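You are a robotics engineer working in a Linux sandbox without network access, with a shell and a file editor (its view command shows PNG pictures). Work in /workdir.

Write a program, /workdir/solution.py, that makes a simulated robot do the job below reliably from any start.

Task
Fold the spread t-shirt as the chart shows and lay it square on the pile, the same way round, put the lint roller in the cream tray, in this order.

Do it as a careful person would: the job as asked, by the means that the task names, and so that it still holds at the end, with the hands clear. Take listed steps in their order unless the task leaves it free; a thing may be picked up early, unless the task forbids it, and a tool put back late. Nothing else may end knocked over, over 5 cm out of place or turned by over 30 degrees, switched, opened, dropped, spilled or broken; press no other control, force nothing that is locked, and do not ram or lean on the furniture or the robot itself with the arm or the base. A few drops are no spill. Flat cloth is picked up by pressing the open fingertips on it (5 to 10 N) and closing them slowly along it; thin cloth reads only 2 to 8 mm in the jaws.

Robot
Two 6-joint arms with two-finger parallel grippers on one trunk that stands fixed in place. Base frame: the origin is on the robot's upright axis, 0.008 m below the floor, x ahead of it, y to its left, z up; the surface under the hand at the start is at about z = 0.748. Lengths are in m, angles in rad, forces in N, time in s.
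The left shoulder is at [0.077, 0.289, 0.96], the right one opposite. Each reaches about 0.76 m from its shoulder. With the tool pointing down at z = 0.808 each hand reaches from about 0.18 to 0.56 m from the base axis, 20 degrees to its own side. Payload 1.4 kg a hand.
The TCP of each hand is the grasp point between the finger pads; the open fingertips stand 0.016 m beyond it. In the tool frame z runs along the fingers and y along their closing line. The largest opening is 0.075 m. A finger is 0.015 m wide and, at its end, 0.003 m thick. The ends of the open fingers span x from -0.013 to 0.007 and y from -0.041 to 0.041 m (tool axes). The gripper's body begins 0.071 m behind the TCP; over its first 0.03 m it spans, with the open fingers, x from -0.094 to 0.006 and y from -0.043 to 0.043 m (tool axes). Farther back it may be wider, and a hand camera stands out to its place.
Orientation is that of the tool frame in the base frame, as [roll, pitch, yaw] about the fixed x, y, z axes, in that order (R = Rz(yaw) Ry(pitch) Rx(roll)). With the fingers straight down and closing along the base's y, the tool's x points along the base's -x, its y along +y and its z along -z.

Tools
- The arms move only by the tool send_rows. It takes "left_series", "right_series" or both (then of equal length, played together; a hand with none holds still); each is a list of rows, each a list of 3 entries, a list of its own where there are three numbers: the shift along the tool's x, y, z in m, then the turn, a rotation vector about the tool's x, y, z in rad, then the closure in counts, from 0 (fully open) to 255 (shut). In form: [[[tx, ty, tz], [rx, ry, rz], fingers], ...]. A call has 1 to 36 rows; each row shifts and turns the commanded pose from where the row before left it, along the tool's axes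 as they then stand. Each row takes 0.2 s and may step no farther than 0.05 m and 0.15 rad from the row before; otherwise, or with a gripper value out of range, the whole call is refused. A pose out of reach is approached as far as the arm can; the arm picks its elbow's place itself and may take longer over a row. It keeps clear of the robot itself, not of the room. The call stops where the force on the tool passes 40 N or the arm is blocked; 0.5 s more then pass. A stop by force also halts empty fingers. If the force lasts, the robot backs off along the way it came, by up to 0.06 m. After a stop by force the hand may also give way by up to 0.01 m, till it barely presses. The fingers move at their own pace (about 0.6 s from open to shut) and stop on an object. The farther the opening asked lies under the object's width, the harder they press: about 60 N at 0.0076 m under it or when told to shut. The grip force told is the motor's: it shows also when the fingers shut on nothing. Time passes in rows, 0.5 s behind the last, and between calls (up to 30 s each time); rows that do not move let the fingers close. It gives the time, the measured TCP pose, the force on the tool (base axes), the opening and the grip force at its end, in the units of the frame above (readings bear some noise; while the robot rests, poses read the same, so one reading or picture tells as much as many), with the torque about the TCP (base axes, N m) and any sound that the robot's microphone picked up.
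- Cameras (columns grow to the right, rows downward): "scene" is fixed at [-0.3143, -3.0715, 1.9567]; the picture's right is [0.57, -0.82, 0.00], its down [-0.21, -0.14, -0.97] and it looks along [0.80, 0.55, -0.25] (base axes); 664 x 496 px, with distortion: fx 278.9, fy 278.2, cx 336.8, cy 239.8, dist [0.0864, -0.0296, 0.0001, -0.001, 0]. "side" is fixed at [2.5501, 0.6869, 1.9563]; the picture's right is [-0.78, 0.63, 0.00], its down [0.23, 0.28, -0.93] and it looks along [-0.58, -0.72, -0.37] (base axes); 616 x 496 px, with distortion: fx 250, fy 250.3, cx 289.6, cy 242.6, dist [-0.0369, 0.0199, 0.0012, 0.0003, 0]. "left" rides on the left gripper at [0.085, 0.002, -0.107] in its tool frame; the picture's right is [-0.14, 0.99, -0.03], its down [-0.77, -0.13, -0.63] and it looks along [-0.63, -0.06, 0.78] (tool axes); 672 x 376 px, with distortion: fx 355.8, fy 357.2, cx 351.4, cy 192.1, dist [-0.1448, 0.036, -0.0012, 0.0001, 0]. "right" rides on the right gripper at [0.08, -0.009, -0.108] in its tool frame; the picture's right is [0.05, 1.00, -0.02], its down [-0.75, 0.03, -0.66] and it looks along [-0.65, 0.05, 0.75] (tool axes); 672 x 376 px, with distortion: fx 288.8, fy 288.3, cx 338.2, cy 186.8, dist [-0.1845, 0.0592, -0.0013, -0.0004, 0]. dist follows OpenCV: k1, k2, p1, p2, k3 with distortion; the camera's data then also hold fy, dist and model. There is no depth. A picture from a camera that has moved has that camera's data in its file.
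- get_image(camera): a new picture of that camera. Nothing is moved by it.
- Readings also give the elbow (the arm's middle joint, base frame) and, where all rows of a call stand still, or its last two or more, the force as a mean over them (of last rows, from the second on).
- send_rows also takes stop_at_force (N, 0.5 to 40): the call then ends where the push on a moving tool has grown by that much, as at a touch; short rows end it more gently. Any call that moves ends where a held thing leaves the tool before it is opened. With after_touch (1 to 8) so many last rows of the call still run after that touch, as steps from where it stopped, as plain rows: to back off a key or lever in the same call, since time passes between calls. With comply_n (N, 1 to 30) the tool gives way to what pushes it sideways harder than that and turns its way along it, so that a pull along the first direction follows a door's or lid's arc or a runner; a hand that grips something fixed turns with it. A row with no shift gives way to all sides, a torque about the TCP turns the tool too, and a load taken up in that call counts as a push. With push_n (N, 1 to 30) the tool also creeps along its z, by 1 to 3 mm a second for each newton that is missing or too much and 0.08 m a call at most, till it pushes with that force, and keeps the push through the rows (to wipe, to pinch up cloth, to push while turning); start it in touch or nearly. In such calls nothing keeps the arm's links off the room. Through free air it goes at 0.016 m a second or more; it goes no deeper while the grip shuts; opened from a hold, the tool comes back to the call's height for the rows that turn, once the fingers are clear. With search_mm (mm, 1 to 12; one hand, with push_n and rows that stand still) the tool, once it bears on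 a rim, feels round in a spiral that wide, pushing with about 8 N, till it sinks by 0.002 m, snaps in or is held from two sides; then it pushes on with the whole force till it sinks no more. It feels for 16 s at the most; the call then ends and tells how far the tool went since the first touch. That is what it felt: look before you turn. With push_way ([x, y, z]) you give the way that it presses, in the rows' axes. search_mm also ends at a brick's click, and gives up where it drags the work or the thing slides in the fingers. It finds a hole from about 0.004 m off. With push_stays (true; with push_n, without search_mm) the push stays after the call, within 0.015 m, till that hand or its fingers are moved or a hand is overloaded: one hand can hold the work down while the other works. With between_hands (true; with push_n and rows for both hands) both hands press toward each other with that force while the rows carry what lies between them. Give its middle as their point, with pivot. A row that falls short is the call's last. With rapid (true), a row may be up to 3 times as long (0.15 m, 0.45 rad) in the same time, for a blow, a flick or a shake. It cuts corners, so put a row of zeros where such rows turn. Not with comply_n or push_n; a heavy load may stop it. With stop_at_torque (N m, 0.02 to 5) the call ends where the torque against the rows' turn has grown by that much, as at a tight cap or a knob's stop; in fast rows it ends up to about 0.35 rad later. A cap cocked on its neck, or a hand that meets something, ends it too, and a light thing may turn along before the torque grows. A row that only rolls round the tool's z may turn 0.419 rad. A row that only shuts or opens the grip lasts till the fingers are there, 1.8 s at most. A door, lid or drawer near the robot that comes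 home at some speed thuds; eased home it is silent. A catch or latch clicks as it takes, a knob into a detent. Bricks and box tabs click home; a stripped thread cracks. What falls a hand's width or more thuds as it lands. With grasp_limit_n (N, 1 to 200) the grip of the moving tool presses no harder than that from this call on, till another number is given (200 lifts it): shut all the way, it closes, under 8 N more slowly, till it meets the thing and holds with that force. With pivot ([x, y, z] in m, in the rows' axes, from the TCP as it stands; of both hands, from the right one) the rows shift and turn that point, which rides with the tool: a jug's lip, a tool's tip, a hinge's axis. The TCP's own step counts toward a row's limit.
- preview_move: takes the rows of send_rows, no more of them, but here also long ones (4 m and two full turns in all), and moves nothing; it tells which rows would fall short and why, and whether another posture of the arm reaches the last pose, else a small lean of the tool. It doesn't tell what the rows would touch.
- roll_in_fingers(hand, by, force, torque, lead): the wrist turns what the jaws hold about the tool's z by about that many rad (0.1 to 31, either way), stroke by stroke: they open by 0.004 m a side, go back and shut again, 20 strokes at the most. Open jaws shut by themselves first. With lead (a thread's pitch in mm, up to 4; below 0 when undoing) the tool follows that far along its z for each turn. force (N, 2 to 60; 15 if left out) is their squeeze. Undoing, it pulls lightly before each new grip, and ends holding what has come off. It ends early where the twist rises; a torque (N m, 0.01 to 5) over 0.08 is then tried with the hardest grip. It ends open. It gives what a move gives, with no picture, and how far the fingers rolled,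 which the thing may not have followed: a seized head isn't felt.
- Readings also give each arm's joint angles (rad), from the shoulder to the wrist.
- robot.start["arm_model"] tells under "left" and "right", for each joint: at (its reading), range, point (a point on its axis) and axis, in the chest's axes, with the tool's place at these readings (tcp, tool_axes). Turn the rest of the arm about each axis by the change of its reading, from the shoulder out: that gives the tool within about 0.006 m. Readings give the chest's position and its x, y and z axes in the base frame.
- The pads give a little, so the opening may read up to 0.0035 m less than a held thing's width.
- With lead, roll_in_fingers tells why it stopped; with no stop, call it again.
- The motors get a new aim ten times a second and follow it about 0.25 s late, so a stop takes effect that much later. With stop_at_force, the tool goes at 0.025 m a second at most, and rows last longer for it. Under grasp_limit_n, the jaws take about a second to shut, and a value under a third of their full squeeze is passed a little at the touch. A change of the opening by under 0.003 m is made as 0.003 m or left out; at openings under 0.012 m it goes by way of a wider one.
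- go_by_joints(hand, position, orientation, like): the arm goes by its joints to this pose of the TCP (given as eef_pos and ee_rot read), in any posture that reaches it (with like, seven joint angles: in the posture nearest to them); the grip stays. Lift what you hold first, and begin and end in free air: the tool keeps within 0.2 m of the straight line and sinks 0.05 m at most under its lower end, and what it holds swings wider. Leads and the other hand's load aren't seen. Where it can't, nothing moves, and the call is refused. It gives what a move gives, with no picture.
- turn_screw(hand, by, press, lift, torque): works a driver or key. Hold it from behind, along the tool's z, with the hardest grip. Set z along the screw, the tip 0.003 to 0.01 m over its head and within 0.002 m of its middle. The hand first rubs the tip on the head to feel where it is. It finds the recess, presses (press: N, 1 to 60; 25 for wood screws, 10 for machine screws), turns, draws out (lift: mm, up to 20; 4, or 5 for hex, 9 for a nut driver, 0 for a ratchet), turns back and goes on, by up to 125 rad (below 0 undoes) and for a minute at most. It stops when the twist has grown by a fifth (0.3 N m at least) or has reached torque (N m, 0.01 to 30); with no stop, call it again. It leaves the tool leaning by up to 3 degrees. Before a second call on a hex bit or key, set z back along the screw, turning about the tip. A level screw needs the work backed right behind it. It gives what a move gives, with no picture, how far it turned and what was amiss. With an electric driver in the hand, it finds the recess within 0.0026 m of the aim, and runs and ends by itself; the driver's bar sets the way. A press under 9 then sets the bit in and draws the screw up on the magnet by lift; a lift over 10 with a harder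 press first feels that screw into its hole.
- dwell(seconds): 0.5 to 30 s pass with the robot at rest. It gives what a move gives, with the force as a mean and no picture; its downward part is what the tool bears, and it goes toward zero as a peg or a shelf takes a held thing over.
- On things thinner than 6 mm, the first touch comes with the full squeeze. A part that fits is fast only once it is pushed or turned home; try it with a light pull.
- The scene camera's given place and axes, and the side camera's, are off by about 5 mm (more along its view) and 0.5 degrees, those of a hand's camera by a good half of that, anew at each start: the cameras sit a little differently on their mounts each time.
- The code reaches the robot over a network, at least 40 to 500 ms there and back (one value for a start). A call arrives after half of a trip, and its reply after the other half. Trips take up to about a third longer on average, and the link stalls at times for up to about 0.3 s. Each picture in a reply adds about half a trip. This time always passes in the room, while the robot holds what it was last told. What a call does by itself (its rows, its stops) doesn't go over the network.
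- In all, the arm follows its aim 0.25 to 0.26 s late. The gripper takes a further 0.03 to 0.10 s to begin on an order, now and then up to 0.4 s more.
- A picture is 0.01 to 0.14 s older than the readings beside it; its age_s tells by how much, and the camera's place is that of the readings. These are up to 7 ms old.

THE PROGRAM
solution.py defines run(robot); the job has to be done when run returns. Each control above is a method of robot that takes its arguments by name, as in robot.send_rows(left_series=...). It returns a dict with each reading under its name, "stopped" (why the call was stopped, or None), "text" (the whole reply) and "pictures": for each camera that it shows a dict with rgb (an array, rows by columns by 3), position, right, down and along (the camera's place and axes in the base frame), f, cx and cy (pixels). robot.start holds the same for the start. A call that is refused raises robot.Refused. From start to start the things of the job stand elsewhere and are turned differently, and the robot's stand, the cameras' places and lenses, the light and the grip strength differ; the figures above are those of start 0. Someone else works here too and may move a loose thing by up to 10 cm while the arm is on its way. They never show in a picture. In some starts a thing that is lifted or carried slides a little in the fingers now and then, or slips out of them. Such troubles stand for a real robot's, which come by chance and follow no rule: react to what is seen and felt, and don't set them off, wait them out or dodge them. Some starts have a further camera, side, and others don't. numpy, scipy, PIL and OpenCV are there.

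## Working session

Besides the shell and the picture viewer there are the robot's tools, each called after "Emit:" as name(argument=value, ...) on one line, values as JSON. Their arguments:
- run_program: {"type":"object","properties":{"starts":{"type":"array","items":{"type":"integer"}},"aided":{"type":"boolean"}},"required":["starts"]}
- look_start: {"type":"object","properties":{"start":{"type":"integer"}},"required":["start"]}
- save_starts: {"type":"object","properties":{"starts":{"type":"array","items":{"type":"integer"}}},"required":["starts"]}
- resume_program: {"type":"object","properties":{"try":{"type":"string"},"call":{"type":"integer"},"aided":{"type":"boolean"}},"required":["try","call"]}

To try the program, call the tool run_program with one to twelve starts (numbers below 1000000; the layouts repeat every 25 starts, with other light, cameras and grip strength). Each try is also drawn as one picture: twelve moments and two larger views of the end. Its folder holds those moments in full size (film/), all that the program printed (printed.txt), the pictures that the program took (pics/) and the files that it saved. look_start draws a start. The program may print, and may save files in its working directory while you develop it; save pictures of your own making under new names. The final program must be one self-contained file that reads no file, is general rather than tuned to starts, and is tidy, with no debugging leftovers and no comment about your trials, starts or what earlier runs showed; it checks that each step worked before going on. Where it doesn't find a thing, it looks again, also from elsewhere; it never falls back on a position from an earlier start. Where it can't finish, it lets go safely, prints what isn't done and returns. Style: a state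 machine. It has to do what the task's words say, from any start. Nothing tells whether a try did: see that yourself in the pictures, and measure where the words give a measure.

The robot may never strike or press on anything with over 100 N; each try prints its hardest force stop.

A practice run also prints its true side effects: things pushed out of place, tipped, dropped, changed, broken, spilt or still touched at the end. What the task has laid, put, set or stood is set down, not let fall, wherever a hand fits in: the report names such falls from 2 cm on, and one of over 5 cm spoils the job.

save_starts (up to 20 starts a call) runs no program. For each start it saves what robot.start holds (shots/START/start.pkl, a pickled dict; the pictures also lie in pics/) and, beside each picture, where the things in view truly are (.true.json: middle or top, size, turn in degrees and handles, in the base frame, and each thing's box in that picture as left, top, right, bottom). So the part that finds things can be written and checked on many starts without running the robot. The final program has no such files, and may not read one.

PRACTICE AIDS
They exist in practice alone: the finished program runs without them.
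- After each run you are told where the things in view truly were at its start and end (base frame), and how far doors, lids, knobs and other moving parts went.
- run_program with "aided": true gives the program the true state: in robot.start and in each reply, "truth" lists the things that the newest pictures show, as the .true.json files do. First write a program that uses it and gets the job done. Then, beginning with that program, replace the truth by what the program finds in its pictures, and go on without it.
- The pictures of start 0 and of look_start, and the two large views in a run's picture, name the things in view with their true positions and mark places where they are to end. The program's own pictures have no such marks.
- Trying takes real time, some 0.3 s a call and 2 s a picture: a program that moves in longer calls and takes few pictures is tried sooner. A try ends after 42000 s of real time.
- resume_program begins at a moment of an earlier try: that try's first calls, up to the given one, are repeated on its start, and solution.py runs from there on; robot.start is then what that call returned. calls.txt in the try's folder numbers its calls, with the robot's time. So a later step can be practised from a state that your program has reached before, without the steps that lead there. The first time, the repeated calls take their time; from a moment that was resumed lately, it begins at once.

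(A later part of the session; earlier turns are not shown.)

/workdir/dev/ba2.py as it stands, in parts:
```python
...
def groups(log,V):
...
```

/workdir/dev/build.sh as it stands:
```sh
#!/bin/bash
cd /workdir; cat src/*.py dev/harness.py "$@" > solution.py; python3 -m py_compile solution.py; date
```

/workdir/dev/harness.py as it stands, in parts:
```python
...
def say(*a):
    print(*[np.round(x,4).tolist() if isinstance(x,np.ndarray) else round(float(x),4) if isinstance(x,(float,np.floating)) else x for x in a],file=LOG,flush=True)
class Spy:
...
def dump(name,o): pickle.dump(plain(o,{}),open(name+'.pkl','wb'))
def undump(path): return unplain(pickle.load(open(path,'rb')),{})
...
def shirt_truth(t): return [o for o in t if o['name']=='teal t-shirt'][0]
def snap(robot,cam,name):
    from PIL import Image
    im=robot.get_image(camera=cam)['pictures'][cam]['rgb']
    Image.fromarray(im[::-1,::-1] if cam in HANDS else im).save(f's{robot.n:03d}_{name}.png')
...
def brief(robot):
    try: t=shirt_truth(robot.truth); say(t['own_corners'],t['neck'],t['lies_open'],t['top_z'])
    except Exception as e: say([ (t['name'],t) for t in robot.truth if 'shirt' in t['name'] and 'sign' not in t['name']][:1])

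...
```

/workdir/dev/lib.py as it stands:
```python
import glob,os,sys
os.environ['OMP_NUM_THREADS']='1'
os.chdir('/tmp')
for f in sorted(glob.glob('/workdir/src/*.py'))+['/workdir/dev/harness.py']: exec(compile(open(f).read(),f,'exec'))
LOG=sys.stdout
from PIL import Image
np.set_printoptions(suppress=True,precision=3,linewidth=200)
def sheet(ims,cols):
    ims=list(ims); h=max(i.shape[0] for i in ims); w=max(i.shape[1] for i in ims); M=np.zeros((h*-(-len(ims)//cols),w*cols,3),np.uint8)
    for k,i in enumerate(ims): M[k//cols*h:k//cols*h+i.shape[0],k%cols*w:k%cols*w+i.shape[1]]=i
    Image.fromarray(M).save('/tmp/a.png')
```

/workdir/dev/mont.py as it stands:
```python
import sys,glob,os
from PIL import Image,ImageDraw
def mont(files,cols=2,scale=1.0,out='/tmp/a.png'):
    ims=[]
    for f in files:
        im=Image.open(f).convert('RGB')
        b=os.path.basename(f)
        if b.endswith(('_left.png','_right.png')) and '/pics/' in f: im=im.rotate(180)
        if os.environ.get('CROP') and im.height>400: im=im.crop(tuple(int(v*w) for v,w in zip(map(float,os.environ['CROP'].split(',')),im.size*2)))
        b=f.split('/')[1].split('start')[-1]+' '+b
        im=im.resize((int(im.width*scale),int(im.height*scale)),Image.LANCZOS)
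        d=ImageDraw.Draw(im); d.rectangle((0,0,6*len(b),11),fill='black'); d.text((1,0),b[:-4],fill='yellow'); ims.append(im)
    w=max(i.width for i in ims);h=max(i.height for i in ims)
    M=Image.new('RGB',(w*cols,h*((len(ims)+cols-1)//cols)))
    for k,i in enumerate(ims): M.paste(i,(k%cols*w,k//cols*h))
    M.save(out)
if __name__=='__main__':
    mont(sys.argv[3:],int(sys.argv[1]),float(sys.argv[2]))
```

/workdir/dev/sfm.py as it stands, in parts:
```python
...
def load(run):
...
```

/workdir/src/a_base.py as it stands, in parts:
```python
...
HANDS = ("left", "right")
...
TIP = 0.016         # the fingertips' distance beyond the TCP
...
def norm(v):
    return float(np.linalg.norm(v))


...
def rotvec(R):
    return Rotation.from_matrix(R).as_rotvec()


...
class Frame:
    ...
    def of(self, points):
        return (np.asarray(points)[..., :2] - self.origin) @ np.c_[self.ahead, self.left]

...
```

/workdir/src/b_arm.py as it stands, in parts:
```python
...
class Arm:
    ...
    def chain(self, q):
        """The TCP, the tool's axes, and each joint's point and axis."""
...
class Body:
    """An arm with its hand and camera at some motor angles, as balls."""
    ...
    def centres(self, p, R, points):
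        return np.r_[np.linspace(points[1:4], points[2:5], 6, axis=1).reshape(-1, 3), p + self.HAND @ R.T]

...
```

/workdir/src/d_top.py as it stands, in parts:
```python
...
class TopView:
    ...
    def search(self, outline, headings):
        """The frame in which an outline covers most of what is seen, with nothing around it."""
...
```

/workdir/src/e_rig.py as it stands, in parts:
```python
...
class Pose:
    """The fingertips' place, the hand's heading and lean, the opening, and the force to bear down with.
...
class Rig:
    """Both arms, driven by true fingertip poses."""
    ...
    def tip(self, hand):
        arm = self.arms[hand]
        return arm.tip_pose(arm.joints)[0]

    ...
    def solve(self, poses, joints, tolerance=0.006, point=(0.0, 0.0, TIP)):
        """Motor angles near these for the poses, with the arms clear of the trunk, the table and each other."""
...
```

Emit:
run_program(starts=[0,1,2,3,4,5], aided=true)

```text
start 0: the program ran to its end; ended at 92 s after 400 calls; force stops 0; side effects: none; picture: runs/029_start0/film.png
truly, at the start (base frame, m): teal t-shirt middle [0.588, 0.255, 0.75], its own corners (two of the hem, then the upper outer ends) [[0.364, 0.431, 0.749], [0.35, 0.098, 0.75], [0.693, -0.001, 0.75], [0.713, 0.503, 0.75]], the middle of its top edge [0.791, 0.247, 0.749], 100% lying open; lint roller middle [0.413, -0.414, 0.768], turned -117.0 degrees; tee tray top [0.588, -0.28, 0.752], turned -91.0 degrees; folded teal t-shirt middle [0.389, -0.241, 0.797]; folded teal t-shirt middle [0.384, -0.238, 0.777]; folded teal t-shirt middle [0.388, -0.246, 0.757]; cream tray middle [0.588, -0.28, 0.763], turned -91.0 degrees
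truly, at the end (base frame, m): teal t-shirt middle [0.588, 0.255, 0.75], its own corners (two of the hem, then the upper outer ends) [[0.364, 0.431, 0.749], [0.35, 0.098, 0.75], [0.693, -0.001, 0.75], [0.713, 0.503, 0.75]], the middle of its top edge [0.791, 0.247, 0.749], 100% lying open; lint roller middle [0.413, -0.414, 0.768], turned -117.0 degrees; tee tray top [0.588, -0.28, 0.752], turned -91.0 degrees; folded teal t-shirt middle [0.389, -0.241, 0.797]; folded teal t-shirt middle [0.384, -0.238, 0.777]; folded teal t-shirt middle [0.388, -0.246, 0.757]; cream tray middle [0.588, -0.28, 0.763], turned -91.0 degrees

start 1: the program ran to its end; ended at 54 s after 400 calls; force stops 0; side effects: none; picture: runs/029_start1/film.png
truly, at the start (base frame, m): teal t-shirt middle [0.557, 0.176, 0.748], its own corners (two of the hem, then the upper outer ends) [[0.33, 0.348, 0.747], [0.322, 0.015, 0.748], [0.666, -0.078, 0.748], [0.673, 0.425, 0.747]], the middle of its top edge [0.76, 0.172, 0.747], 100% lying open; lint roller middle [0.457, -0.43, 0.764], turned -65.0 degrees; tee tray top [0.639, -0.344, 0.75], turned -94.0 degrees; folded teal t-shirt middle [0.457, -0.232, 0.795]; folded teal t-shirt middle [0.451, -0.231, 0.775]; folded teal t-shirt middle [0.457, -0.237, 0.755]; cream tray middle [0.639, -0.344, 0.76], turned -94.0 degrees
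truly, at the end (base frame, m): teal t-shirt middle [0.557, 0.176, 0.748], its own corners (two of the hem, then the upper outer ends) [[0.33, 0.348, 0.747], [0.322, 0.015, 0.748], [0.666, -0.078, 0.748], [0.673, 0.425, 0.747]], the middle of its top edge [0.76, 0.172, 0.747], 100% lying open; lint roller middle [0.457, -0.43, 0.764], turned -65.0 degrees; tee tray top [0.639, -0.344, 0.75], turned -94.0 degrees; folded teal t-shirt middle [0.457, -0.232, 0.795]; folded teal t-shirt middle [0.451, -0.231, 0.775]; folded teal t-shirt middle [0.457, -0.237, 0.755]; cream tray middle [0.639, -0.344, 0.76], turned -94.0 degrees

start 2: the program ran to its end; ended at 34 s after 400 calls; force stops 0; side effects: none; picture: runs/029_start2/film.png
truly, at the start (base frame, m): teal t-shirt middle [0.601, 0.214, 0.746], its own corners (two of the hem, then the upper outer ends) [[0.385, 0.4, 0.746], [0.355, 0.069, 0.746], [0.692, -0.048, 0.747], [0.738, 0.455, 0.747]], the middle of its top edge [0.803, 0.195, 0.746], 100% lying open; lint roller middle [0.42, -0.466, 0.763], turned -54.0 degrees; tee tray top [0.62, -0.314, 0.748], turned -76.0 degrees; folded teal t-shirt middle [0.408, -0.232, 0.794]; folded teal t-shirt middle [0.402, -0.232, 0.773]; folded teal t-shirt middle [0.409, -0.237, 0.754]; cream tray middle [0.62, -0.314, 0.76], turned -76.0 degrees
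truly, at the end (base frame, m): teal t-shirt middle [0.601, 0.214, 0.746], its own corners (two of the hem, then the upper outer ends) [[0.385, 0.4, 0.746], [0.355, 0.069, 0.746], [0.692, -0.048, 0.747], [0.738, 0.455, 0.747]], the middle of its top edge [0.803, 0.195, 0.746], 100% lying open; lint roller middle [0.42, -0.466, 0.763], turned -54.0 degrees; tee tray top [0.62, -0.314, 0.748], turned -76.0 degrees; folded teal t-shirt middle [0.408, -0.232, 0.794]; folded teal t-shirt middle [0.402, -0.232, 0.773]; folded teal t-shirt middle [0.409, -0.237, 0.754]; cream tray middle [0.62, -0.314, 0.76], turned -76.0 degrees

start 3: the program ran to its end; ended at 62 s after 400 calls; force stops 0; side effects: none; picture: runs/029_start3/film.png
truly, at the start (base frame, m): teal t-shirt middle [0.598, 0.209, 0.738], its own corners (two of the hem, then the upper outer ends) [[0.381, 0.394, 0.738], [0.353, 0.063, 0.738], [0.691, -0.052, 0.738], [0.733, 0.451, 0.739]], the middle of its top edge [0.8, 0.192, 0.737], 100% lying open; lint roller middle [0.441, -0.471, 0.756], turned -119.0 degrees; tee tray top [0.592, -0.354, 0.74], turned -105.0 degrees; folded teal t-shirt middle [0.395, -0.242, 0.785]; folded teal t-shirt middle [0.389, -0.242, 0.765]; folded teal t-shirt middle [0.396, -0.247, 0.746]; cream tray middle [0.592, -0.354, 0.752], turned -105.0 degrees; folding chart middle [0.775, -0.324, 0.868], turned -93.0 degrees
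truly, at the end (base frame, m): teal t-shirt middle [0.598, 0.209, 0.738], its own corners (two of the hem, then the upper outer ends) [[0.381, 0.394, 0.738], [0.353, 0.063, 0.738], [0.691, -0.052, 0.738], [0.733, 0.451, 0.739]], the middle of its top edge [0.8, 0.192, 0.737], 100% lying open; lint roller middle [0.441, -0.471, 0.756], turned -119.0 degrees; tee tray top [0.592, -0.354, 0.74], turned -105.0 degrees; folded teal t-shirt middle [0.395, -0.242, 0.785]; folded teal t-shirt middle [0.389, -0.242, 0.765]; folded teal t-shirt middle [0.396, -0.247, 0.746]; cream tray middle [0.592, -0.354, 0.752], turned -105.0 degrees; folding chart middle [0.775, -0.324, 0.868], turned -93.0 degrees

start 4: the program ran to its end; ended at 36 s after 400 calls; force stops 0; side effects: none; picture: runs/029_start4/film.png
truly, at the start (base frame, m): teal t-shirt middle [0.507, 0.136, 0.74], its own corners (two of the hem, then the upper outer ends) [[0.287, 0.318, 0.739], [0.264, -0.015, 0.74], [0.604, -0.123, 0.74], [0.638, 0.38, 0.74]], the middle of its top edge [0.709, 0.122, 0.739], 100% lying open; lint roller middle [0.335, -0.498, 0.756], turned -141.0 degrees; tee tray top [0.548, -0.38, 0.741], turned -94.0 degrees; folded teal t-shirt middle [0.38, -0.229, 0.787]; folded teal t-shirt middle [0.374, -0.228, 0.767]; folded teal t-shirt middle [0.381, -0.234, 0.747]; small pepper jelly jar middle [0.204, -0.808, 0.765], turned -84.0 degrees; small fig jam jar middle [0.32, -0.807, 0.765], turned -56.0 degrees
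truly, at the end (base frame, m): teal t-shirt middle [0.507, 0.136, 0.74], its own corners (two of the hem, then the upper outer ends) [[0.287, 0.318, 0.739], [0.264, -0.015, 0.74], [0.604, -0.123, 0.74], [0.638, 0.38, 0.74]], the middle of its top edge [0.709, 0.122, 0.739], 100% lying open; lint roller middle [0.335, -0.498, 0.756], turned -141.0 degrees; tee tray top [0.548, -0.38, 0.741], turned -94.0 degrees; folded teal t-shirt middle [0.38, -0.229, 0.787]; folded teal t-shirt middle [0.374, -0.228, 0.767]; folded teal t-shirt middle [0.381, -0.234, 0.747]; small pepper jelly jar middle [0.204, -0.808, 0.765], turned -84.0 degrees; small fig jam jar middle [0.32, -0.807, 0.765], turned -56.0 degrees

start 5: the program ran to its end; ended at 43 s after 400 calls; force stops 0; side effects: none; picture: runs/029_start5/film.png
truly, at the start (base frame, m): teal t-shirt middle [0.49, 0.142, 0.749], its own corners (two of the hem, then the upper outer ends) [[0.261, 0.313, 0.748], [0.255, -0.02, 0.749], [0.6, -0.113, 0.749], [0.609, 0.392, 0.749]], the middle of its top edge [0.693, 0.138, 0.748], 100% lying open; lint roller middle [0.351, -0.447, 0.766], turned -79.0 degrees; tee tray top [0.564, -0.332, 0.751], turned -77.0 degrees; folded teal t-shirt middle [0.357, -0.245, 0.796]; folded teal t-shirt middle [0.351, -0.245, 0.776]; folded teal t-shirt middle [0.358, -0.25, 0.756]; cream tray middle [0.564, -0.332, 0.762], turned -77.0 degrees
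truly, at the end (base frame, m): teal t-shirt middle [0.49, 0.142, 0.749], its own corners (two of the hem, then the upper outer ends) [[0.261, 0.313, 0.748], [0.255, -0.02, 0.749], [0.6, -0.113, 0.749], [0.609, 0.392, 0.749]], the middle of its top edge [0.693, 0.138, 0.748], 100% lying open; lint roller middle [0.351, -0.447, 0.766], turned -79.0 degrees; tee tray top [0.564, -0.332, 0.751], turned -77.0 degrees; folded teal t-shirt middle [0.357, -0.245, 0.796]; folded teal t-shirt middle [0.351, -0.245, 0.776]; folded teal t-shirt middle [0.358, -0.25, 0.756]; cream tray middle [0.564, -0.332, 0.762], turned -77.0 degrees
```

```bash
cd /workdir/dev && cat > t25.py <<'E'
from lib import *
import collections
class R: start=pickle.load(open('/workdir/shots/0/start.pkl','rb'))
rig=Rig(R)
def ik(arm,tip,Rm,q):
    p=np.array(tip)-TIP*Rm[:,2]
    for _ in range(60):
        p1,R1,pts,ax=arm.chain(q); e=np.r_[p-p1,.2*rotvec(Rm@R1.T)]
        if norm(e)<1e-5: return q
        J=np.r_[np.cross(ax,p1-pts).T,.2*ax.T]; s=np.linalg.solve(J.T@J+1e-5*np.eye(6),J.T@e); q=q+s/max(1,np.abs(s).max()/.3)
C=collections.Counter(); D=[]
for s in range(6):
    m,out=pickle.load(open(f'/workdir/runs/029_start{s}/guard.pkl','rb'))
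    for P,t in out:
        m=re.search(r'(left|right)?[^\n]*?row (\d+): ([^;]*)',t)
        if len(D)<2 and m: print(t[:600])
        C[s%3>0,m[3] if m else t[:30], (int(m[2])>3) if m else None]+=1
        if m and int(m[2])>3 and 'meet' in m[3]:
            k=int(m[2])-1; Q={}
            for h in HANDS:
                q=rig.arms[h].joints
                for j in (0,1,k//2,k): q=ik(rig.arms[h],*P[h][j],q) if q is not None else None
                Q[h]=q
            if all(q is not None for q in Q.values()): D.append((m[3],Q,{h:P[h][k] for h in HANDS}))
for k,v in C.most_common(14): print(k,v)
pickle.dump(D,open('/tmp/guard.pkl','wb'))
E
python3 t25.py
```

```text
left hand would fall short: row 7, 8, 9, 10, 11, 12, 13, 14, 15, 16, 17, 18, 19, 20, 21, 22, 23, 24, 25, 26, 27, 28, 29, 30, 31, 32, 33, 34, 35, 36 (row 7: the arm can't take that pose from this posture; short by 0.006 m and 0.0 rad; no clear posture reaches the last pose from here)
right hand would fall short: row 2, 3, 4, 5, 6, 7, 8, 9, 10, 11, 12 (row 2: joint 4 at its end (1 is at the shoulder); short by 0.09 m and 0.349 rad; another posture of the arm reaches the last pose)
left hand would fall short: row 2, 3, 4, 5, 6, 7, 8, 9, 10, 11, 12, 13, 14, 15, 16, 17, 18, 19, 20, 21, 22, 23, 24, 25, 26, 27, 28, 29, 30, 31, 32, 33, 34, 35, 36 (row 2: joint 4 at its end (1 is at the shoulder); short by 0.07 m and 0.105 rad; no clear posture reaches the last pose from here)
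right hand would fall short: row 2, 3, 4, 5, 6, 7, 8, 9, 10, 11, 12, 13, 14, 15, 16, 17, 18, 19, 20, 21, 22, 23, 24, 25, 26, 27, 28, 29, 30, 31, 32, 33, 34, 35, 36 (row 2: joint 4 at its end (1 is at the shoulder); short by 0.188 m and 0.576 rad; no clear posture reaches the last pose from here; it does 
right hand would fall short: row 2, 3, 4, 5, 6, 7, 8, 9, 10, 11, 12, 13, 14, 15, 16, 17, 18, 19, 20 (row 2: joint 4 at its end (1 is at the shoulder); short by 0.154 m and 0.279 rad; another posture of the arm reaches the last pose)
left hand would fall short: row 2, 3, 4, 5, 6, 7, 8, 9, 10, 11, 12 (row 2: the arm would meet the robot's body; short by 0.024 m and 0.052 rad; no clear posture reaches the last pose from here; it does with the tool turned by [0.175, -0.192, 0.0] rad about the base axes)
right hand would fall short: row 2, 3, 4, 5, 6 (row 2: joint 4 at its end (1 is at the shoulder); short by 0.133 m and 0.454 rad; another posture of the arm reaches the last pose)
left hand would fall short: row 2, 3, 4, 5, 6, 7, 8, 9, 10, 11, 12, 13, 14 (row 2: the arm would meet the robot's body; short by 0.037 m and 0.087 rad; another posture of the arm reaches the last pose)
right hand would fall short: row 2, 3, 4, 5, 6, 7, 8, 9, 10, 11 (row 2: joint 4 at its end (1 is at the shoulder); short by 0.107 m and 0.279 rad; another posture of the arm reaches the last pose)
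left hand would fall short: row 2, 3, 4, 5, 6, 7, 8, 9, 10, 11, 12, 13, 14, 15, 16, 17, 18, 19, 20, 21, 22 (row 2: joint 6 at its end (1 is at the shoulder); short by 0.013 m and 0.262 rad; another posture of the arm reaches the last pose)
right hand would fall short: row 2, 3, 4, 5, 6, 7, 8, 9, 10, 11, 12, 13, 14, 15, 16, 17, 18, 19, 20, 21, 22, 23, 24, 25, 26, 27, 28, 29, 30, 31, 32, 33, 34, 35, 36 (row 2: joint 6 at its end (1 is at the shoulder); short by 0.05 m and 0.227 rad; no clear posture reaches the last pose from here)
left hand would fall short: row 2, 3, 4, 5, 6, 7, 8, 9, 10, 11, 12, 13, 14, 15, 16, 17, 18, 19, 20, 21, 22, 23, 24, 25, 26, 27, 28, 29, 30, 31, 32, 33, 34, 35, 36 (row 2: the arm can't take that pose from this posture; short by 0.032 m and 0.052 rad; no clear posture reaches the last pose from here)
right hand would fall short: row 2, 3, 4, 5, 6, 7, 8, 9, 10, 11, 12, 13, 14, 15, 16, 17, 18, 19, 20, 21, 22, 23, 24, 25, 26, 27, 28, 29, 30, 31, 32, 33, 34, 35, 36 (row 2: joint 4 at its end (1 is at the shoulder); short by 0.236 m and 0.576 rad; no clear posture reaches the last pose from here; it
left hand would fall short: row 22, 23, 24, 25, 26, 27, 28, 29, 30, 31, 32, 33, 34, 35, 36 (row 22: joint 4 at its end (1 is at the shoulder); short by 0.003 m and 0.0 rad; no clear posture reaches the last pose from here; it does with the tool turned by [-0.471, -0.175, -0.175] rad about the base axes)
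left hand would fall short: row 11, 12, 13, 14, 21, 22, 23, 24, 25, 26, 27, 28, 29, 30, 31, 32, 33, 34, 35, 36 (row 11: the arm would meet the other arm; short by 0.003 m and 0.0 rad; no clear posture reaches the last pose from here)
right hand would fall short: row 2, 3, 4, 5, 6, 7, 8, 9, 10, 11, 12, 13, 14, 15, 16, 17, 18, 19, 20, 21, 22, 23, 24, 25, 26, 27, 28, 29, 30, 31, 32, 33, 34, 35, 36 (row 2: joint 4 at its end (1 is at the shoulder); short by 0.165 m and 0.489 rad; no clear posture reaches the last pose from here; it does with the tool turned by [0.052, -0.262, -0.035] rad about the
right hand would fall short: row 2, 3, 4, 5, 6, 7, 8, 9, 10, 11, 12, 13, 14, 15, 16, 17, 18, 19, 20, 21, 22, 23, 24, 25, 26, 27, 28, 29, 30, 31, 32, 33, 34, 35, 36 (row 2: joint 4 at its end (1 is at the shoulder); short by 0.234 m and 0.541 rad; no clear posture reaches the last pose from here; it does with the tool turned by [0.227, -0.035, -0.14] rad about the base axes)
left hand would fall short: row 2, 3, 4, 5, 6, 7, 8, 9, 10, 11, 12, 13, 14, 15, 16, 17, 18, 19, 20, 21, 22, 23, 24, 25, 26, 27, 28, 29, 30, 31, 32, 33, 34, 35, 36 (row 2: joint 4 at its end (1 is at the shoulder); short by 0.187 m and 0.489 rad; no clear posture reaches the last pose from here)
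right hand would fall short: row 2, 3, 4, 5, 6, 7, 8, 9, 10, 11, 12, 13, 14, 15, 16, 17 (row 2: joint 4 at its end (1 is at the shoulder); short by 0.163 m and 0.419 rad; another posture of the arm reaches the last pose)
right hand would fall short: row 2, 3, 4, 5, 6, 7, 8, 9, 10, 11, 12, 13, 14, 15, 16, 17 (row 2: joint 4 at its end (1 is at the shoulder); short by 0.11 m and 0.541 rad; another posture of the arm reaches the last pose)
left hand would fall short: row 2, 3, 4, 5, 6, 7, 8, 9, 10, 11, 12, 13, 14, 15, 16, 17, 18, 19, 20, 21 (row 2: the arm would meet the robot's body; short by 0.076 m and 0.279 rad; another posture of the arm reaches the last pose)
left hand would fall short: row 2, 3, 4, 5, 6, 7, 8, 9, 10, 11, 12, 13, 14, 15, 16, 17, 18, 19, 20, 21, 22, 23, 24, 25, 26, 27, 28, 29, 30, 31, 32, 33, 34, 35, 36 (row 2: joint 4 at its end (1 is at the shoulder); short by 0.073 m and 0.122 rad; no clear posture reaches the last pose from here)
right hand would fall short: row 2, 3, 4, 5, 6, 7, 8, 9, 10, 11, 12, 13, 14, 15, 16, 17, 18, 19, 20, 21, 22, 23, 24, 25, 26, 27, 28, 29, 30, 31, 32, 33, 34, 35, 36 (row 2: joint 4 at its end (1 is at the shoulder); short by 0.236 m and 0.716 rad; no clear posture reaches the last pose from here; it does
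right hand would fall short: row 2, 3, 4, 5, 6, 7, 8, 9, 10, 11, 12, 13, 14, 15, 16, 17, 18, 19, 20, 21, 22, 23, 24, 25, 26, 27, 28, 29, 30, 31, 32, 33, 34, 35, 36 (row 2: joint 6 at its end (1 is at the shoulder); short by 0.008 m and 0.105 rad; no clear posture reaches the last pose from here)
left hand would fall short: row 10, 11, 12, 13, 14, 15, 16, 17, 18, 19, 20, 21, 22, 23, 24, 25, 26, 27, 28, 29, 30, 31, 32, 33, 34, 35, 36 (row 10: joint 4 at its end (1 is at the shoulder); short by 0.004 m and 0.0 rad; no clear posture reaches the last pose from here; it does with the tool turned by [-0.524, -0.035, -0.052] rad about the base axes)
right hand would fall short: row 34, 35, 36 (row 34: joint 6 at its end (1 is at the shoulder); short by 0.006 m and 0.0 rad; no clear posture reaches the last pose from here; it does with the tool turned by [0.122, 0.209, 0.105] rad about the bas
right hand would fall short: row 30, 31, 32, 33, 34, 35, 36 (row 30: joint 6 at its end (1 is at the shoulder); short by 0.006 m and 0.017 rad; no clear posture reaches the last pose from here; it does with the tool turned by [0.105, 0.209, 0.105] rad about the base axes)
left hand would fall short: row 2, 3, 4 (row 2: the arm would meet the robot's body; short by 0.008 m and 0.017 rad; another posture of the arm reaches the last pose)
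right hand would fall short: row 2, 3, 4, 5, 6, 7, 8, 9, 10, 11, 12, 13, 14, 15, 16, 17, 18, 19, 20, 21, 22, 23, 24, 25 (row 2: joint 4 at its end (1 is at the shoulder); short by 0.162 m and 0.244 rad; another posture of the arm reaches the last pose)
left hand would fall short: row 17, 18, 19, 20, 21, 22, 23, 24, 25, 26, 27, 28, 29, 30, 31, 32, 33, 34, 35, 36 (row 17: joint 4 at its end (1 is at the shoulder); short by 0.005 m and 0.0 rad; no clear posture reaches the last pose from here; it does with the tool turned by [-0.489, -0.175, 0.0] rad about the base axes)
right hand would fall short: row 36 (row 36: the arm would meet the other arm; short by 0.004 m and 0.0 rad; another posture of the arm reaches the last pose)
left hand would fall short: row 24, 25, 26, 27, 28, 29, 30, 31, 32, 33, 34, 35, 36 (row 24: the arm can't take that pose from this posture; short by 0.003 m and 0.0 rad; no clear posture reaches the last pose from here)
right hand would fall short: row 2, 3, 4, 5, 6, 7, 8, 9, 10, 11, 12, 13, 14, 15, 16, 17, 18, 19, 20, 21, 22, 23, 24, 25, 26, 27, 28 (row 2: joint 4 at its end (1 is at the shoulder); short by 0.119 m and 0.489 rad; another posture of the arm reaches the last pose)
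left hand would fall short: row 2, 3, 4, 5, 6, 7, 8, 9, 10, 11, 12, 13, 14, 15, 16, 17, 18, 19, 20, 21, 22, 23, 24, 25, 26, 27, 28, 29, 30, 31, 32, 33, 34, 35, 36 (row 2: joint 4 at its end (1 is at the shoulder); short by 0.087 m and 0.244 rad; no clear posture reaches the last pose from here)
right hand would fall short: row 2, 3, 4, 5 (row 2: joint 4 at its end (1 is at the shoulder); short by 0.034 m and 0.105 rad; another posture of the arm reaches the last pose)
left hand would fall short: row 25 (row 25: the arm would meet the other arm; short by 0.004 m and 0.0 rad; no clear posture reaches the last pose from here)
(True, "the arm would meet the robot's body", True) 701
(True, 'every row is in reach', None) 373
(False, 'every row is in reach', None) 226
(True, 'joint 6 at its end (1 is at the shoulder)', True) 217
(False, 'joint 4 at its end (1 is at the shoulder)', False) 183
(True, 'joint 6 at its end (1 is at the shoulder)', False) 169
(False, "the arm can't take that pose from this posture", True) 95
(False, 'joint 6 at its end (1 is at the shoulder)', True) 72
(False, 'joint 6 at its end (1 is at the shoulder)', False) 65
(True, 'joint 4 at its end (1 is at the shoulder)', False) 65
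(False, 'joint 4 at its end (1 is at the shoulder)', True) 57
(True, 'joint 4 at its end (1 is at the shoulder)', True) 43
(False, 'the arm would meet the other arm', True) 36
(True, 'joint 3 at its end (1 is at the shoulder)', True) 27
```

```bash
cd /workdir/dev && cat > t26.py <<'E'
from lib import *
import collections
class R: start=pickle.load(open('/workdir/shots/0/start.pkl','rb'))
rig=Rig(R); D=pickle.load(open('/tmp/guard.pkl','rb'))
G=collections.defaultdict(list); A=[]
for why,Q,P in D:
    B={h:Body(rig.arms[h],Q[h]) for h in HANDS}; C={h:B[h].centres(*rig.arms[h].chain(Q[h])[:3]) for h in HANDS}
    if 'body' in why:
        if P['left'][0][1]!=.5: continue
        c=C['right'][Body.GUARDED]; lo,hi,sk=Body.TRUNK
        d=Body.RADII[Body.GUARDED,None]+sk-np.linalg.norm(c[:,None]-np.clip(c[:,None],lo,hi),axis=2); i,j=np.unravel_index(d.argmax(),d.shape)
        G[int(Body.GUARDED[i]),int(j)].append(d.max())
    else:
        d=np.linalg.norm(C['left'][:,None]-C['right'],axis=2)-Body.RADII-Body.RADII[:,None]; A.append((round(1e3*d.min()),*map(int,np.unravel_index(d.argmin(),d.shape))))
for k in sorted(G): print(k,len(G[k]),np.round(1e3*np.percentile(G[k],[0,10,50,90,100])))
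print(sorted(A)[::-1])
print(rig.arms['right'].points, rig.arms['right'].home_tcp)
E
python3 t26.py
```

```text
(6, 1) 6 [-24. -22.  -6.   2.   7.]
(10, 3) 6 [-60. -57. -49. -24. -18.]
(11, 0) 11 [-105.  -89.  -57.   11.   24.]
(11, 3) 6 [-17.  -7.  10.  16.  16.]
(18, 0) 8 [-61. -53.  29.  38.  42.]
(19, 0) 27 [-89. -62.  -0.  23.  42.]
(19, 3) 1 [2. 2. 2. 2. 2.]
(20, 0) 24 [-98. -70.   8.  28.  34.]
(21, 0) 9 [-59. -27.  19.  34.  37.]
(24, 0) 240 [-85. -16.   7.  21.  33.]
(24, 3) 85 [-92. -30. -15.   6.  18.]
(25, 0) 1 [-45. -45. -45. -45. -45.]
(27, 0) 1 [-33. -33. -33. -33. -33.]
(29, 0) 83 [-85. -46.   0.  17.  27.]
(29, 3) 8 [-39. -28. -19.   2.   9.]
(37, 0) 6 [-6. -3.  8. 20. 27.]
(38, 0) 6 [-27. -18.  -4.   2.   2.]
(39, 0) 26 [-62. -19.   4.  29.  31.]
(39, 3) 1 [-17. -17. -17. -17. -17.]
(40, 0) 23 [-36. -17.  -3.  28.  31.]
(41, 0) 110 [-88. -40. -10.  16.  29.]
(41, 3) 13 [-54. -36. -29. -19. -15.]
[(-4, 17, 1), (-24, 17, 35), (-28, 24, 32), (-28, 17, 35), (-38, 29, 35), (-38, 17, 35), (-39, 17, 35), (-40, 21, 35), (-40, 21, 35), (-42, 22, 35), (-47, 29, 32), (-47, 24, 33), (-47, 22, 35), (-47, 22, 35), (-48, 22, 35), (-50, 22, 35), (-52, 29, 33), (-54, 22, 34), (-54, 21, 34), (-55, 23, 34), (-55, 22, 35), (-55, 22, 35), (-57, 21, 35), (-59, 23, 33), (-65, 17, 17)]
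[[ 0.06  -0.3    0.919]
 [ 0.077 -0.29   0.96 ]
 [ 0.126 -0.264  1.218]
 [ 0.347 -0.143  1.234]
 [ 0.381 -0.124  1.16 ]
 [ 0.346 -0.143  1.124]] [ 0.302 -0.143  0.994]
```

```bash
cd /workdir/dev && sed -i "s/if len(D)<2 and m: print(t\[:600\])/pass/; s/D.append((m\[3\],Q,{h:P\[h\]\[k\] for h in HANDS}))/D.append((m[3],Q,{h:P[h][k] for h in HANDS},s,t))/; s/^for k,v in C.most_common.*//" t25.py && python3 t25.py && cat > t27.py <<'E'
from lib import *
import collections
class R: start=pickle.load(open('/workdir/shots/0/start.pkl','rb'))
rig=Rig(R); D=pickle.load(open('/tmp/guard.pkl','rb')); a=rig.arms['right']
rows=[]
for why,Q,P,s,t in D:
    if 'body' not in why or P['left'][0][1]!=.5: continue
    B=Body(a,Q['right']); c=B.centres(*a.chain(Q['right'])[:3])[Body.BEYOND_ELBOW]; lo,hi,sk=Body.TRUNK
    d=Body.RADII[Body.BEYOND_ELBOW,None]+sk-np.linalg.norm(c[:,None]-np.clip(c[:,None],lo,hi),axis=2); cam=d[24:30].max(); d[24:30]=-1
    i,j=np.unravel_index(d.argmax(),d.shape); G=Pose.of(*P['right'],0)
    rows.append((round(1e3*d.max()),int(i+6),int(j),round(1e3*cam),s,G.tip.round(2).tolist(),round(np.degrees(G.heading)),np.degrees(G.lean).round().tolist(),Q['right'].round(1).tolist(),re.search(r'short by ([\d.]+) m and ([\d.]+)',t).groups()))
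rows.sort()
for r in rows[:240:8]: print(*r)
print(a.low,a.high)
E
python3 t27.py
```

```text
-105 11 0 7 5 [0.2, -0.55, 0.75] -93 [12.0, -11.0] [-1.2, 0.3, 2.4, 0.1, 1.5, 0.4] ('0.005', '0.0')
-83 20 0 25 5 [0.29, -0.17, 0.76] -8 [17.0, 6.0] [0.4, 0.2, 2.6, 0.0, 1.6, 0.6] ('0.01', '0.0')
-74 20 0 16 1 [0.29, -0.45, 0.76] -38 [23.0, -4.0] [-0.7, 0.2, 2.5, 0.0, 1.4, -0.0] ('0.01', '0.0')
-64 29 0 24 2 [0.31, -0.34, 0.85] 21 [42.0, 30.0] [-0.6, -0.2, 2.6, 0.3, 0.7, -0.8] ('0.009', '0.0')
-61 29 0 22 4 [0.27, -0.08, 0.77] 29 [13.0, 24.0] [0.7, 0.2, 2.5, -0.0, 1.4, 0.2] ('0.01', '0.0')
-57 11 0 20 4 [0.29, -0.41, 0.77] -68 [38.0, 21.0] [-1.0, 0.5, 2.5, 0.1, 0.8, 0.2] ('0.006', '0.0')
-50 29 0 33 4 [0.24, -0.09, 0.77] 30 [5.0, 23.0] [0.7, 0.2, 2.5, 0.1, 1.3, 0.2] ('0.008', '0.0')
-45 24 0 -25 5 [0.23, -0.43, 0.8] -107 [25.0, 29.0] [-1.2, 0.5, 2.3, 0.8, 1.0, 0.5] ('0.008', '0.0')
-39 29 3 -2 5 [0.18, -0.26, 0.96] 51 [34.0, 7.0] [0.9, -1.0, 2.5, 1.2, 1.9, -0.1] ('0.008', '0.0')
-34 41 0 -47 1 [0.2, -0.45, 0.82] -108 [20.0, 31.0] [-1.3, 0.5, 2.1, 1.0, 1.1, 0.4] ('0.01', '0.0')
-33 41 0 5 1 [0.16, -0.48, 0.85] -68 [16.0, -13.0] [-1.2, -0.3, 2.6, 0.6, 1.4, 0.0] ('0.01', '0.0')
-30 24 3 -66 2 [0.18, -0.33, 0.96] -105 [26.0, 26.0] [-1.3, -0.4, 2.4, 1.5, 1.0, 0.4] ('0.005', '0.0')
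-28 24 3 -98 4 [0.15, -0.17, 1.0] -89 [11.0, 27.0] [0.2, -1.0, 2.4, 1.4, 1.1, 1.8] ('0.003', '0.0')
-27 24 0 4 5 [0.24, -0.4, 0.87] -60 [32.0, -4.0] [-0.9, -0.5, 2.7, 0.6, 1.2, 0.3] ('0.009', '0.0')
-25 20 0 7 5 [0.28, -0.33, 0.76] -60 [28.0, -5.0] [-0.3, -0.0, 2.9, -0.3, 1.5, 0.8] ('0.004', '0.0')
-24 41 0 11 1 [0.21, -0.21, 0.9] 23 [3.0, 31.0] [0.1, -0.3, 2.4, 0.9, 1.0, -0.3] ('0.005', '0.0')
-23 41 0 -10 1 [0.21, -0.31, 0.9] -40 [12.0, 17.0] [-0.5, -0.4, 2.4, 1.0, 1.2, 0.2] ('0.008', '0.0')
-21 24 3 -87 1 [0.22, -0.25, 0.98] -110 [31.0, 3.0] [0.1, -1.1, 2.5, 1.2, 1.6, 2.0] ('0.005', '0.0')
-20 24 0 -24 1 [0.2, -0.41, 0.82] -66 [-4.0, -1.0] [-0.7, 0.0, 2.4, 0.7, 1.6, 0.4] ('0.005', '0.0')
-19 20 0 -4 2 [0.28, -0.17, 0.77] 50 [31.0, 23.0] [0.6, -0.0, 2.9, -0.4, 1.5, -0.3] ('0.008', '0.0')
-19 39 0 0 2 [0.22, -0.41, 0.89] -77 [32.0, -13.0] [-1.0, -0.7, 2.7, 0.6, 1.2, 0.4] ('0.008', '0.0')
-18 40 0 -45 2 [0.15, -0.43, 0.81] -26 [2.0, 32.0] [-1.1, 0.4, 2.2, 1.1, 1.3, -0.7] ('0.008', '0.0')
-17 41 0 -20 4 [0.18, -0.35, 0.93] -84 [32.0, 11.0] [-1.3, -0.5, 2.5, 1.2, 1.0, 0.1] ('0.012', '0.0')
-16 24 3 -65 2 [0.18, -0.33, 0.96] -118 [12.0, -15.0] [-0.4, -0.9, 2.4, 1.4, 1.7, 1.7] ('0.007', '0.0')
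-15 24 3 -73 5 [0.2, -0.24, 0.92] -98 [6.0, 9.0] [-0.1, -0.7, 2.5, 1.3, 1.4, 1.6] ('0.007', '0.0')
-14 24 0 -34 2 [0.2, -0.41, 0.82] -88 [-2.0, 5.0] [-0.8, 0.0, 2.4, 0.8, 1.5, 0.7] ('0.007', '0.0')
-13 29 0 33 1 [0.2, -0.13, 0.78] 35 [-3.0, 26.0] [0.6, 0.1, 2.6, 0.2, 1.2, 0.0] ('0.005', '0.0')
-12 29 0 1 4 [0.22, -0.03, 0.79] 53 [4.0, -13.0] [1.1, 0.7, 1.7, 0.9, 1.7, 0.2] ('0.004', '0.0')
-10 24 0 -11 4 [0.2, -0.29, 0.86] -48 [4.0, 27.0] [-0.6, -0.1, 2.5, 1.0, 1.1, 0.2] ('0.004', '0.0')
-10 41 0 -56 2 [0.18, -0.28, 0.92] -101 [4.0, 34.0] [-0.9, -0.3, 2.5, 1.3, 1.1, 0.8] ('0.01', '0.0')
[-2.523 -1.476  0.6   -1.476  0.095 -1.999] [2.959 1.999 2.994 1.476 3.047 1.999]
```

```bash
cd /workdir && python3 dev/mont.py 8 0.68 $(for g in "50 51 52 54" "55 57 58 64" "66 70 71 73"; do for k in stri pack; do for s in $g; do ls -v runs/028_start$s/s*inspect-$k.png | tail -1; done; done; done)
```

```text
(no output)
```

View /tmp/a.png

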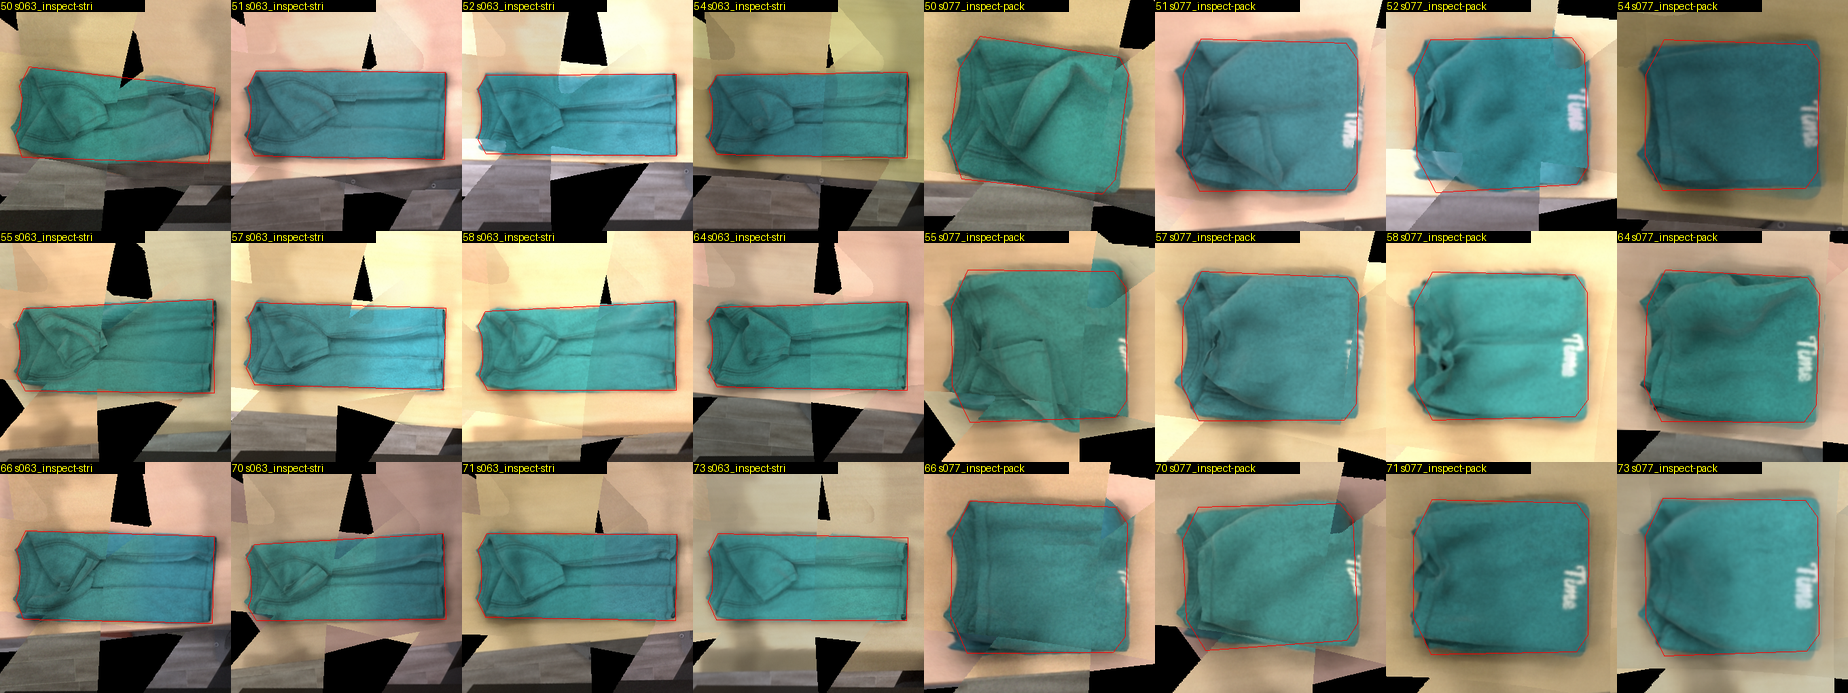

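```bash
cd /workdir && head -16 runs/028_start50/log.txt | cut -c1-150; ls runs/028_start50/film | head -40 | tr '\n' ' '; sed -n '34,46p' runs/028_start50/calls.txt | tr '\n' ';'; python3 dev/mont.py 6 0.8 $(ls -v runs/028_*/s*inspect-half.png)
```

```text
survey 0
 fit pack [0.382, -0.239] -27 [0.229, 0.188] 1.0
 fit shir [0.347, 0.266] -2 [1.015] 1.0
draw_in 27
 shut r3.1[-3, -1, -2]
turn_face_down 34
 fit shir [0.209, 0.147] 30 [1.021] 1.0
 shut l3.1[-4, -1, -1]
inspect 44
 fit half [0.267, -0.024] 79 [0.039, 0.109] 0.8
fold_far_side 50
 shut l3.4[-7, 1, -4]
inspect 57
 fit stri [0.316, -0.03] 86 [0.166, 0.199, 0.428] 0.91
fold_hem 63
 shut l2.5[-2, 4, -4]
00_0s.png 01_18s.png 02_35s.png 03_68s.png 04_94s.png 05_114s.png 06_140s.png 07_170s.png 08_204s.png 09_259s.png 10_309s.png 11_357s.png 34 62.1 s send_rows;35 64.6 s send_rows;36 65.0 s get_image;37 67.7 s send_rows;38 70.1 s send_rows;39 72.0 s send_rows;40 79.5 s send_rows;41 81.0 s send_rows;42 86.5 s send_rows;43 88.2 s send_rows;44 89.9 s send_rows;45 94.2 s send_rows;46 94.5 s get_image;
```

View /tmp/a.png

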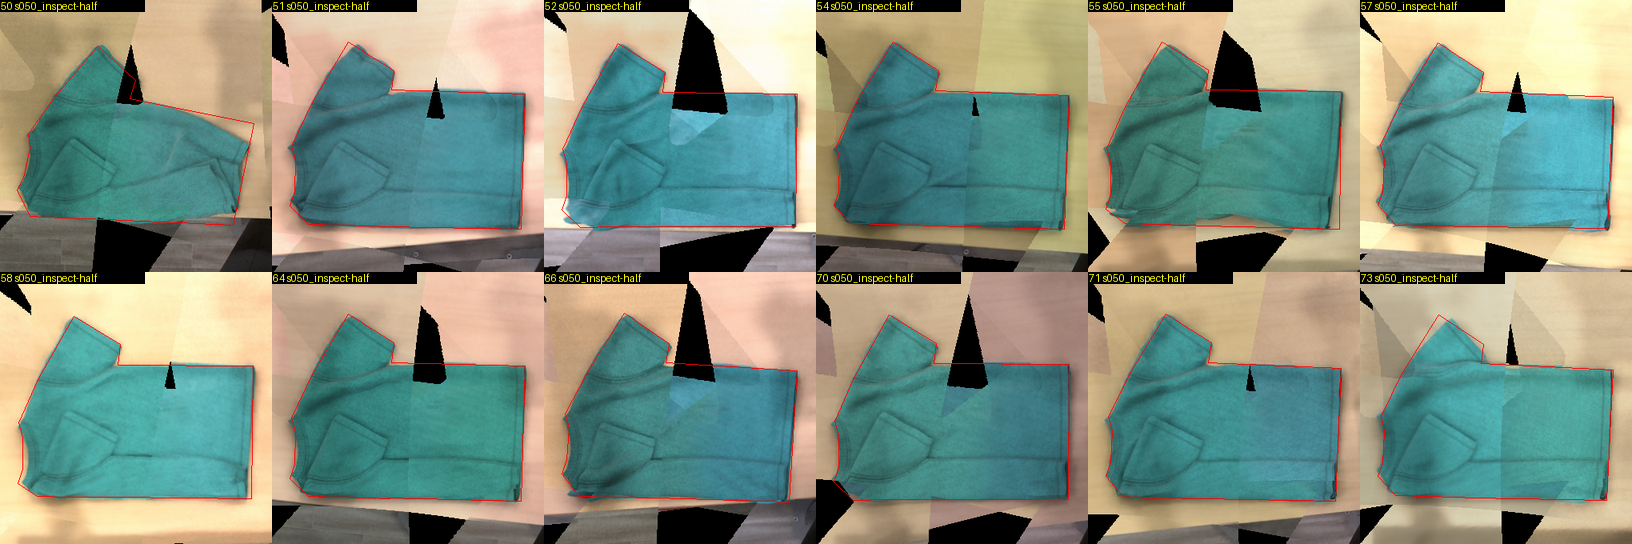

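```bash
cd /workdir && ls -v runs/028_start50/pics/*.png | sed -n '19,28p' | tr '\n' ' '; cd dev; python3 - <<'E'
from lib import *
for s in (50,51):
  for f in sorted(glob.glob(f'/workdir/runs/028_start{s}/v0[345]*.pkl')):
    d=pickle.load(open(f,'rb'))
    try: t=shirt_truth(d['truth']); print(s,f[-24:],t['own_corners'],t['neck'],t['top_z'])
    except Exception as e: print(e)
d=undump('/workdir/runs/028_start50/v050_inspect.pkl')
sheet([v.rgb[::-1,::-1] for v in d['views'] if v.arm.hand=='right'],2)
E
```

```text
runs/028_start50/pics/028_left.png runs/028_start50/pics/029_right.png runs/028_start50/pics/032_left.png runs/028_start50/pics/033_right.png runs/028_start50/pics/045_left.png runs/028_start50/pics/059_left.png runs/028_start50/pics/060_right.png runs/028_start50/pics/063_left.png runs/028_start50/pics/064_right.png runs/028_start50/pics/076_left.png 50 /v036_turn_face_down.pkl [[0.233, 0.286, 0.641], [0.29, 0.025, 0.752], [0.644, 0.102, 0.752], [0.394, 0.541, 0.752]] [0.596, 0.365, 0.749] 0.77
50 start50/v050_inspect.pkl [[0.389, -0.046, 0.749], [0.354, 0.019, 0.788], [0.403, 0.312, 0.757], [0.587, 0.258, 0.754]] [0.364, 0.392, 0.749] 0.788
51 /v036_turn_face_down.pkl [[0.233, 0.289, 0.658], [0.299, 0.03, 0.747], [0.655, 0.097, 0.749], [0.406, 0.536, 0.749]] [0.607, 0.36, 0.747] 0.766
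51 start51/v050_inspect.pkl [[0.529, 0.005, 0.747], [0.341, 0.016, 0.754], [0.444, 0.358, 0.757], [0.618, 0.331, 0.747]] [0.391, 0.436, 0.747] 0.771
```

View /tmp/a.png

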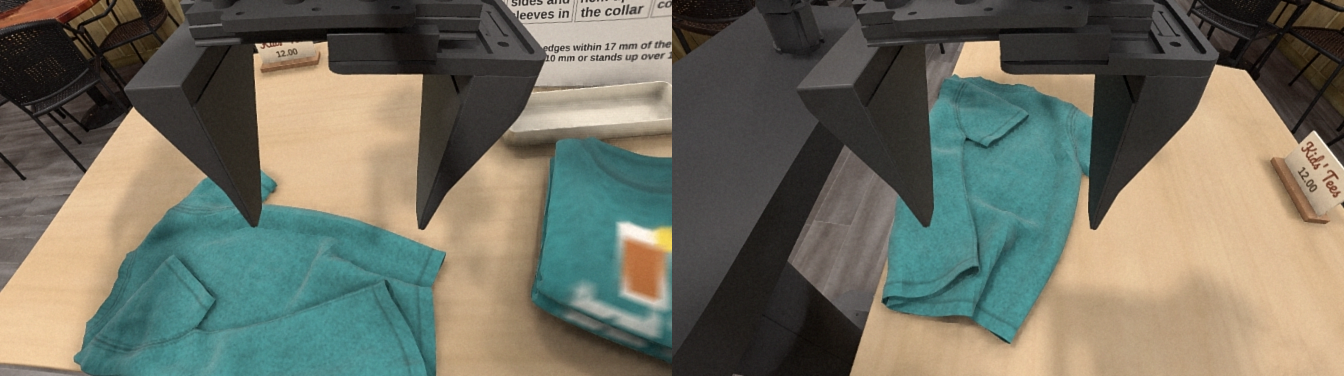

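```bash
cd /workdir && cat > dev/e19.py <<'E'
def main(robot):
    robot=Spy(robot); rig=Rig(robot); say(rig.tip('left'),rig.tip('right'),[a.opening for a in rig.arms.values()])
    def pics(n):
        snap(robot,'right',n); brief(robot)
    pics('a')
    z=[[0,0,0],[0,0,0],119]
    robot.send_rows(left_series=[[[0,0,0],[0,0,0],187],z],right_series=[[[0,0,0],[0,0,0],187],z]); pics('b')
    for k in range(4):
        u=[[[0,0,-.0175],[0,0,0],119]]*2
        robot.send_rows(left_series=u,right_series=u); pics('c')
E
dev/build.sh dev/e19.py
```

```text
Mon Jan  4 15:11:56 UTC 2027
```

Emit:
resume_program(try="028_start50", call=42, aided=true)

```text
start 50: the program ran to its end; ended at 97 s after 11 calls; force stops 0; side effects: shop tee is still touched; picture: runs/030_start50/film.png
truly, at the start (base frame, m): teal t-shirt middle [0.588, 0.255, 0.75], its own corners (two of the hem, then the upper outer ends) [[0.364, 0.431, 0.749], [0.35, 0.098, 0.75], [0.693, -0.001, 0.75], [0.713, 0.503, 0.75]], the middle of its top edge [0.791, 0.247, 0.749], 100% lying open; lint roller middle [0.413, -0.414, 0.768], turned -117.0 degrees; tee tray top [0.588, -0.28, 0.752], turned -91.0 degrees; folded teal t-shirt middle [0.389, -0.241, 0.797]; folded teal t-shirt middle [0.384, -0.238, 0.777]; folded teal t-shirt middle [0.388, -0.246, 0.757]; cream tray middle [0.588, -0.28, 0.763], turned -91.0 degrees
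truly, at the end (base frame, m): teal t-shirt middle [0.364, 0.204, 0.772], its own corners (two of the hem, then the upper outer ends) [[0.435, -0.054, 0.755], [0.313, 0.013, 0.867], [0.406, 0.32, 0.756], [0.589, 0.265, 0.754]], the middle of its top edge [0.368, 0.401, 0.749], 69% lying open; lint roller middle [0.413, -0.414, 0.768], turned -117.0 degrees; tee tray top [0.588, -0.28, 0.752], turned -91.0 degrees; folded teal t-shirt middle [0.389, -0.241, 0.797]; folded teal t-shirt middle [0.384, -0.238, 0.777]; folded teal t-shirt middle [0.388, -0.246, 0.757]
```

```bash
cd /workdir && cat runs/030_start50/log.txt | cut -c1-170; python3 dev/mont.py 3 0.75 $(ls -v runs/030_start50/s*.png)
```

```text
[0.2894, 0.407, 0.768] [0.2794, 0.0325, 0.7673] [0.0028, 0.0028]
[[0.516, 0.004, 0.749], [0.336, 0.017, 0.762], [0.424, 0.371, 0.761], [0.618, 0.341, 0.754]] [0.374, 0.439, 0.749] 0.76 0.784
[[0.508, 0.001, 0.749], [0.332, 0.019, 0.763], [0.427, 0.367, 0.758], [0.617, 0.338, 0.754]] [0.378, 0.441, 0.749] 0.77 0.777
[[0.502, -0.004, 0.749], [0.33, 0.021, 0.784], [0.426, 0.364, 0.758], [0.616, 0.331, 0.754]] [0.379, 0.44, 0.749] 0.77 0.809
[[0.487, -0.015, 0.75], [0.324, 0.019, 0.807], [0.422, 0.354, 0.758], [0.61, 0.316, 0.754]] [0.378, 0.432, 0.749] 0.76 0.844
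[[0.466, -0.033, 0.752], [0.319, 0.015, 0.836], [0.415, 0.339, 0.758], [0.602, 0.294, 0.754]] [0.373, 0.418, 0.749] 0.73 0.879
[[0.435, -0.054, 0.755], [0.313, 0.013, 0.867], [0.406, 0.32, 0.756], [0.589, 0.265, 0.754]] [0.368, 0.401, 0.749] 0.69 0.915
```

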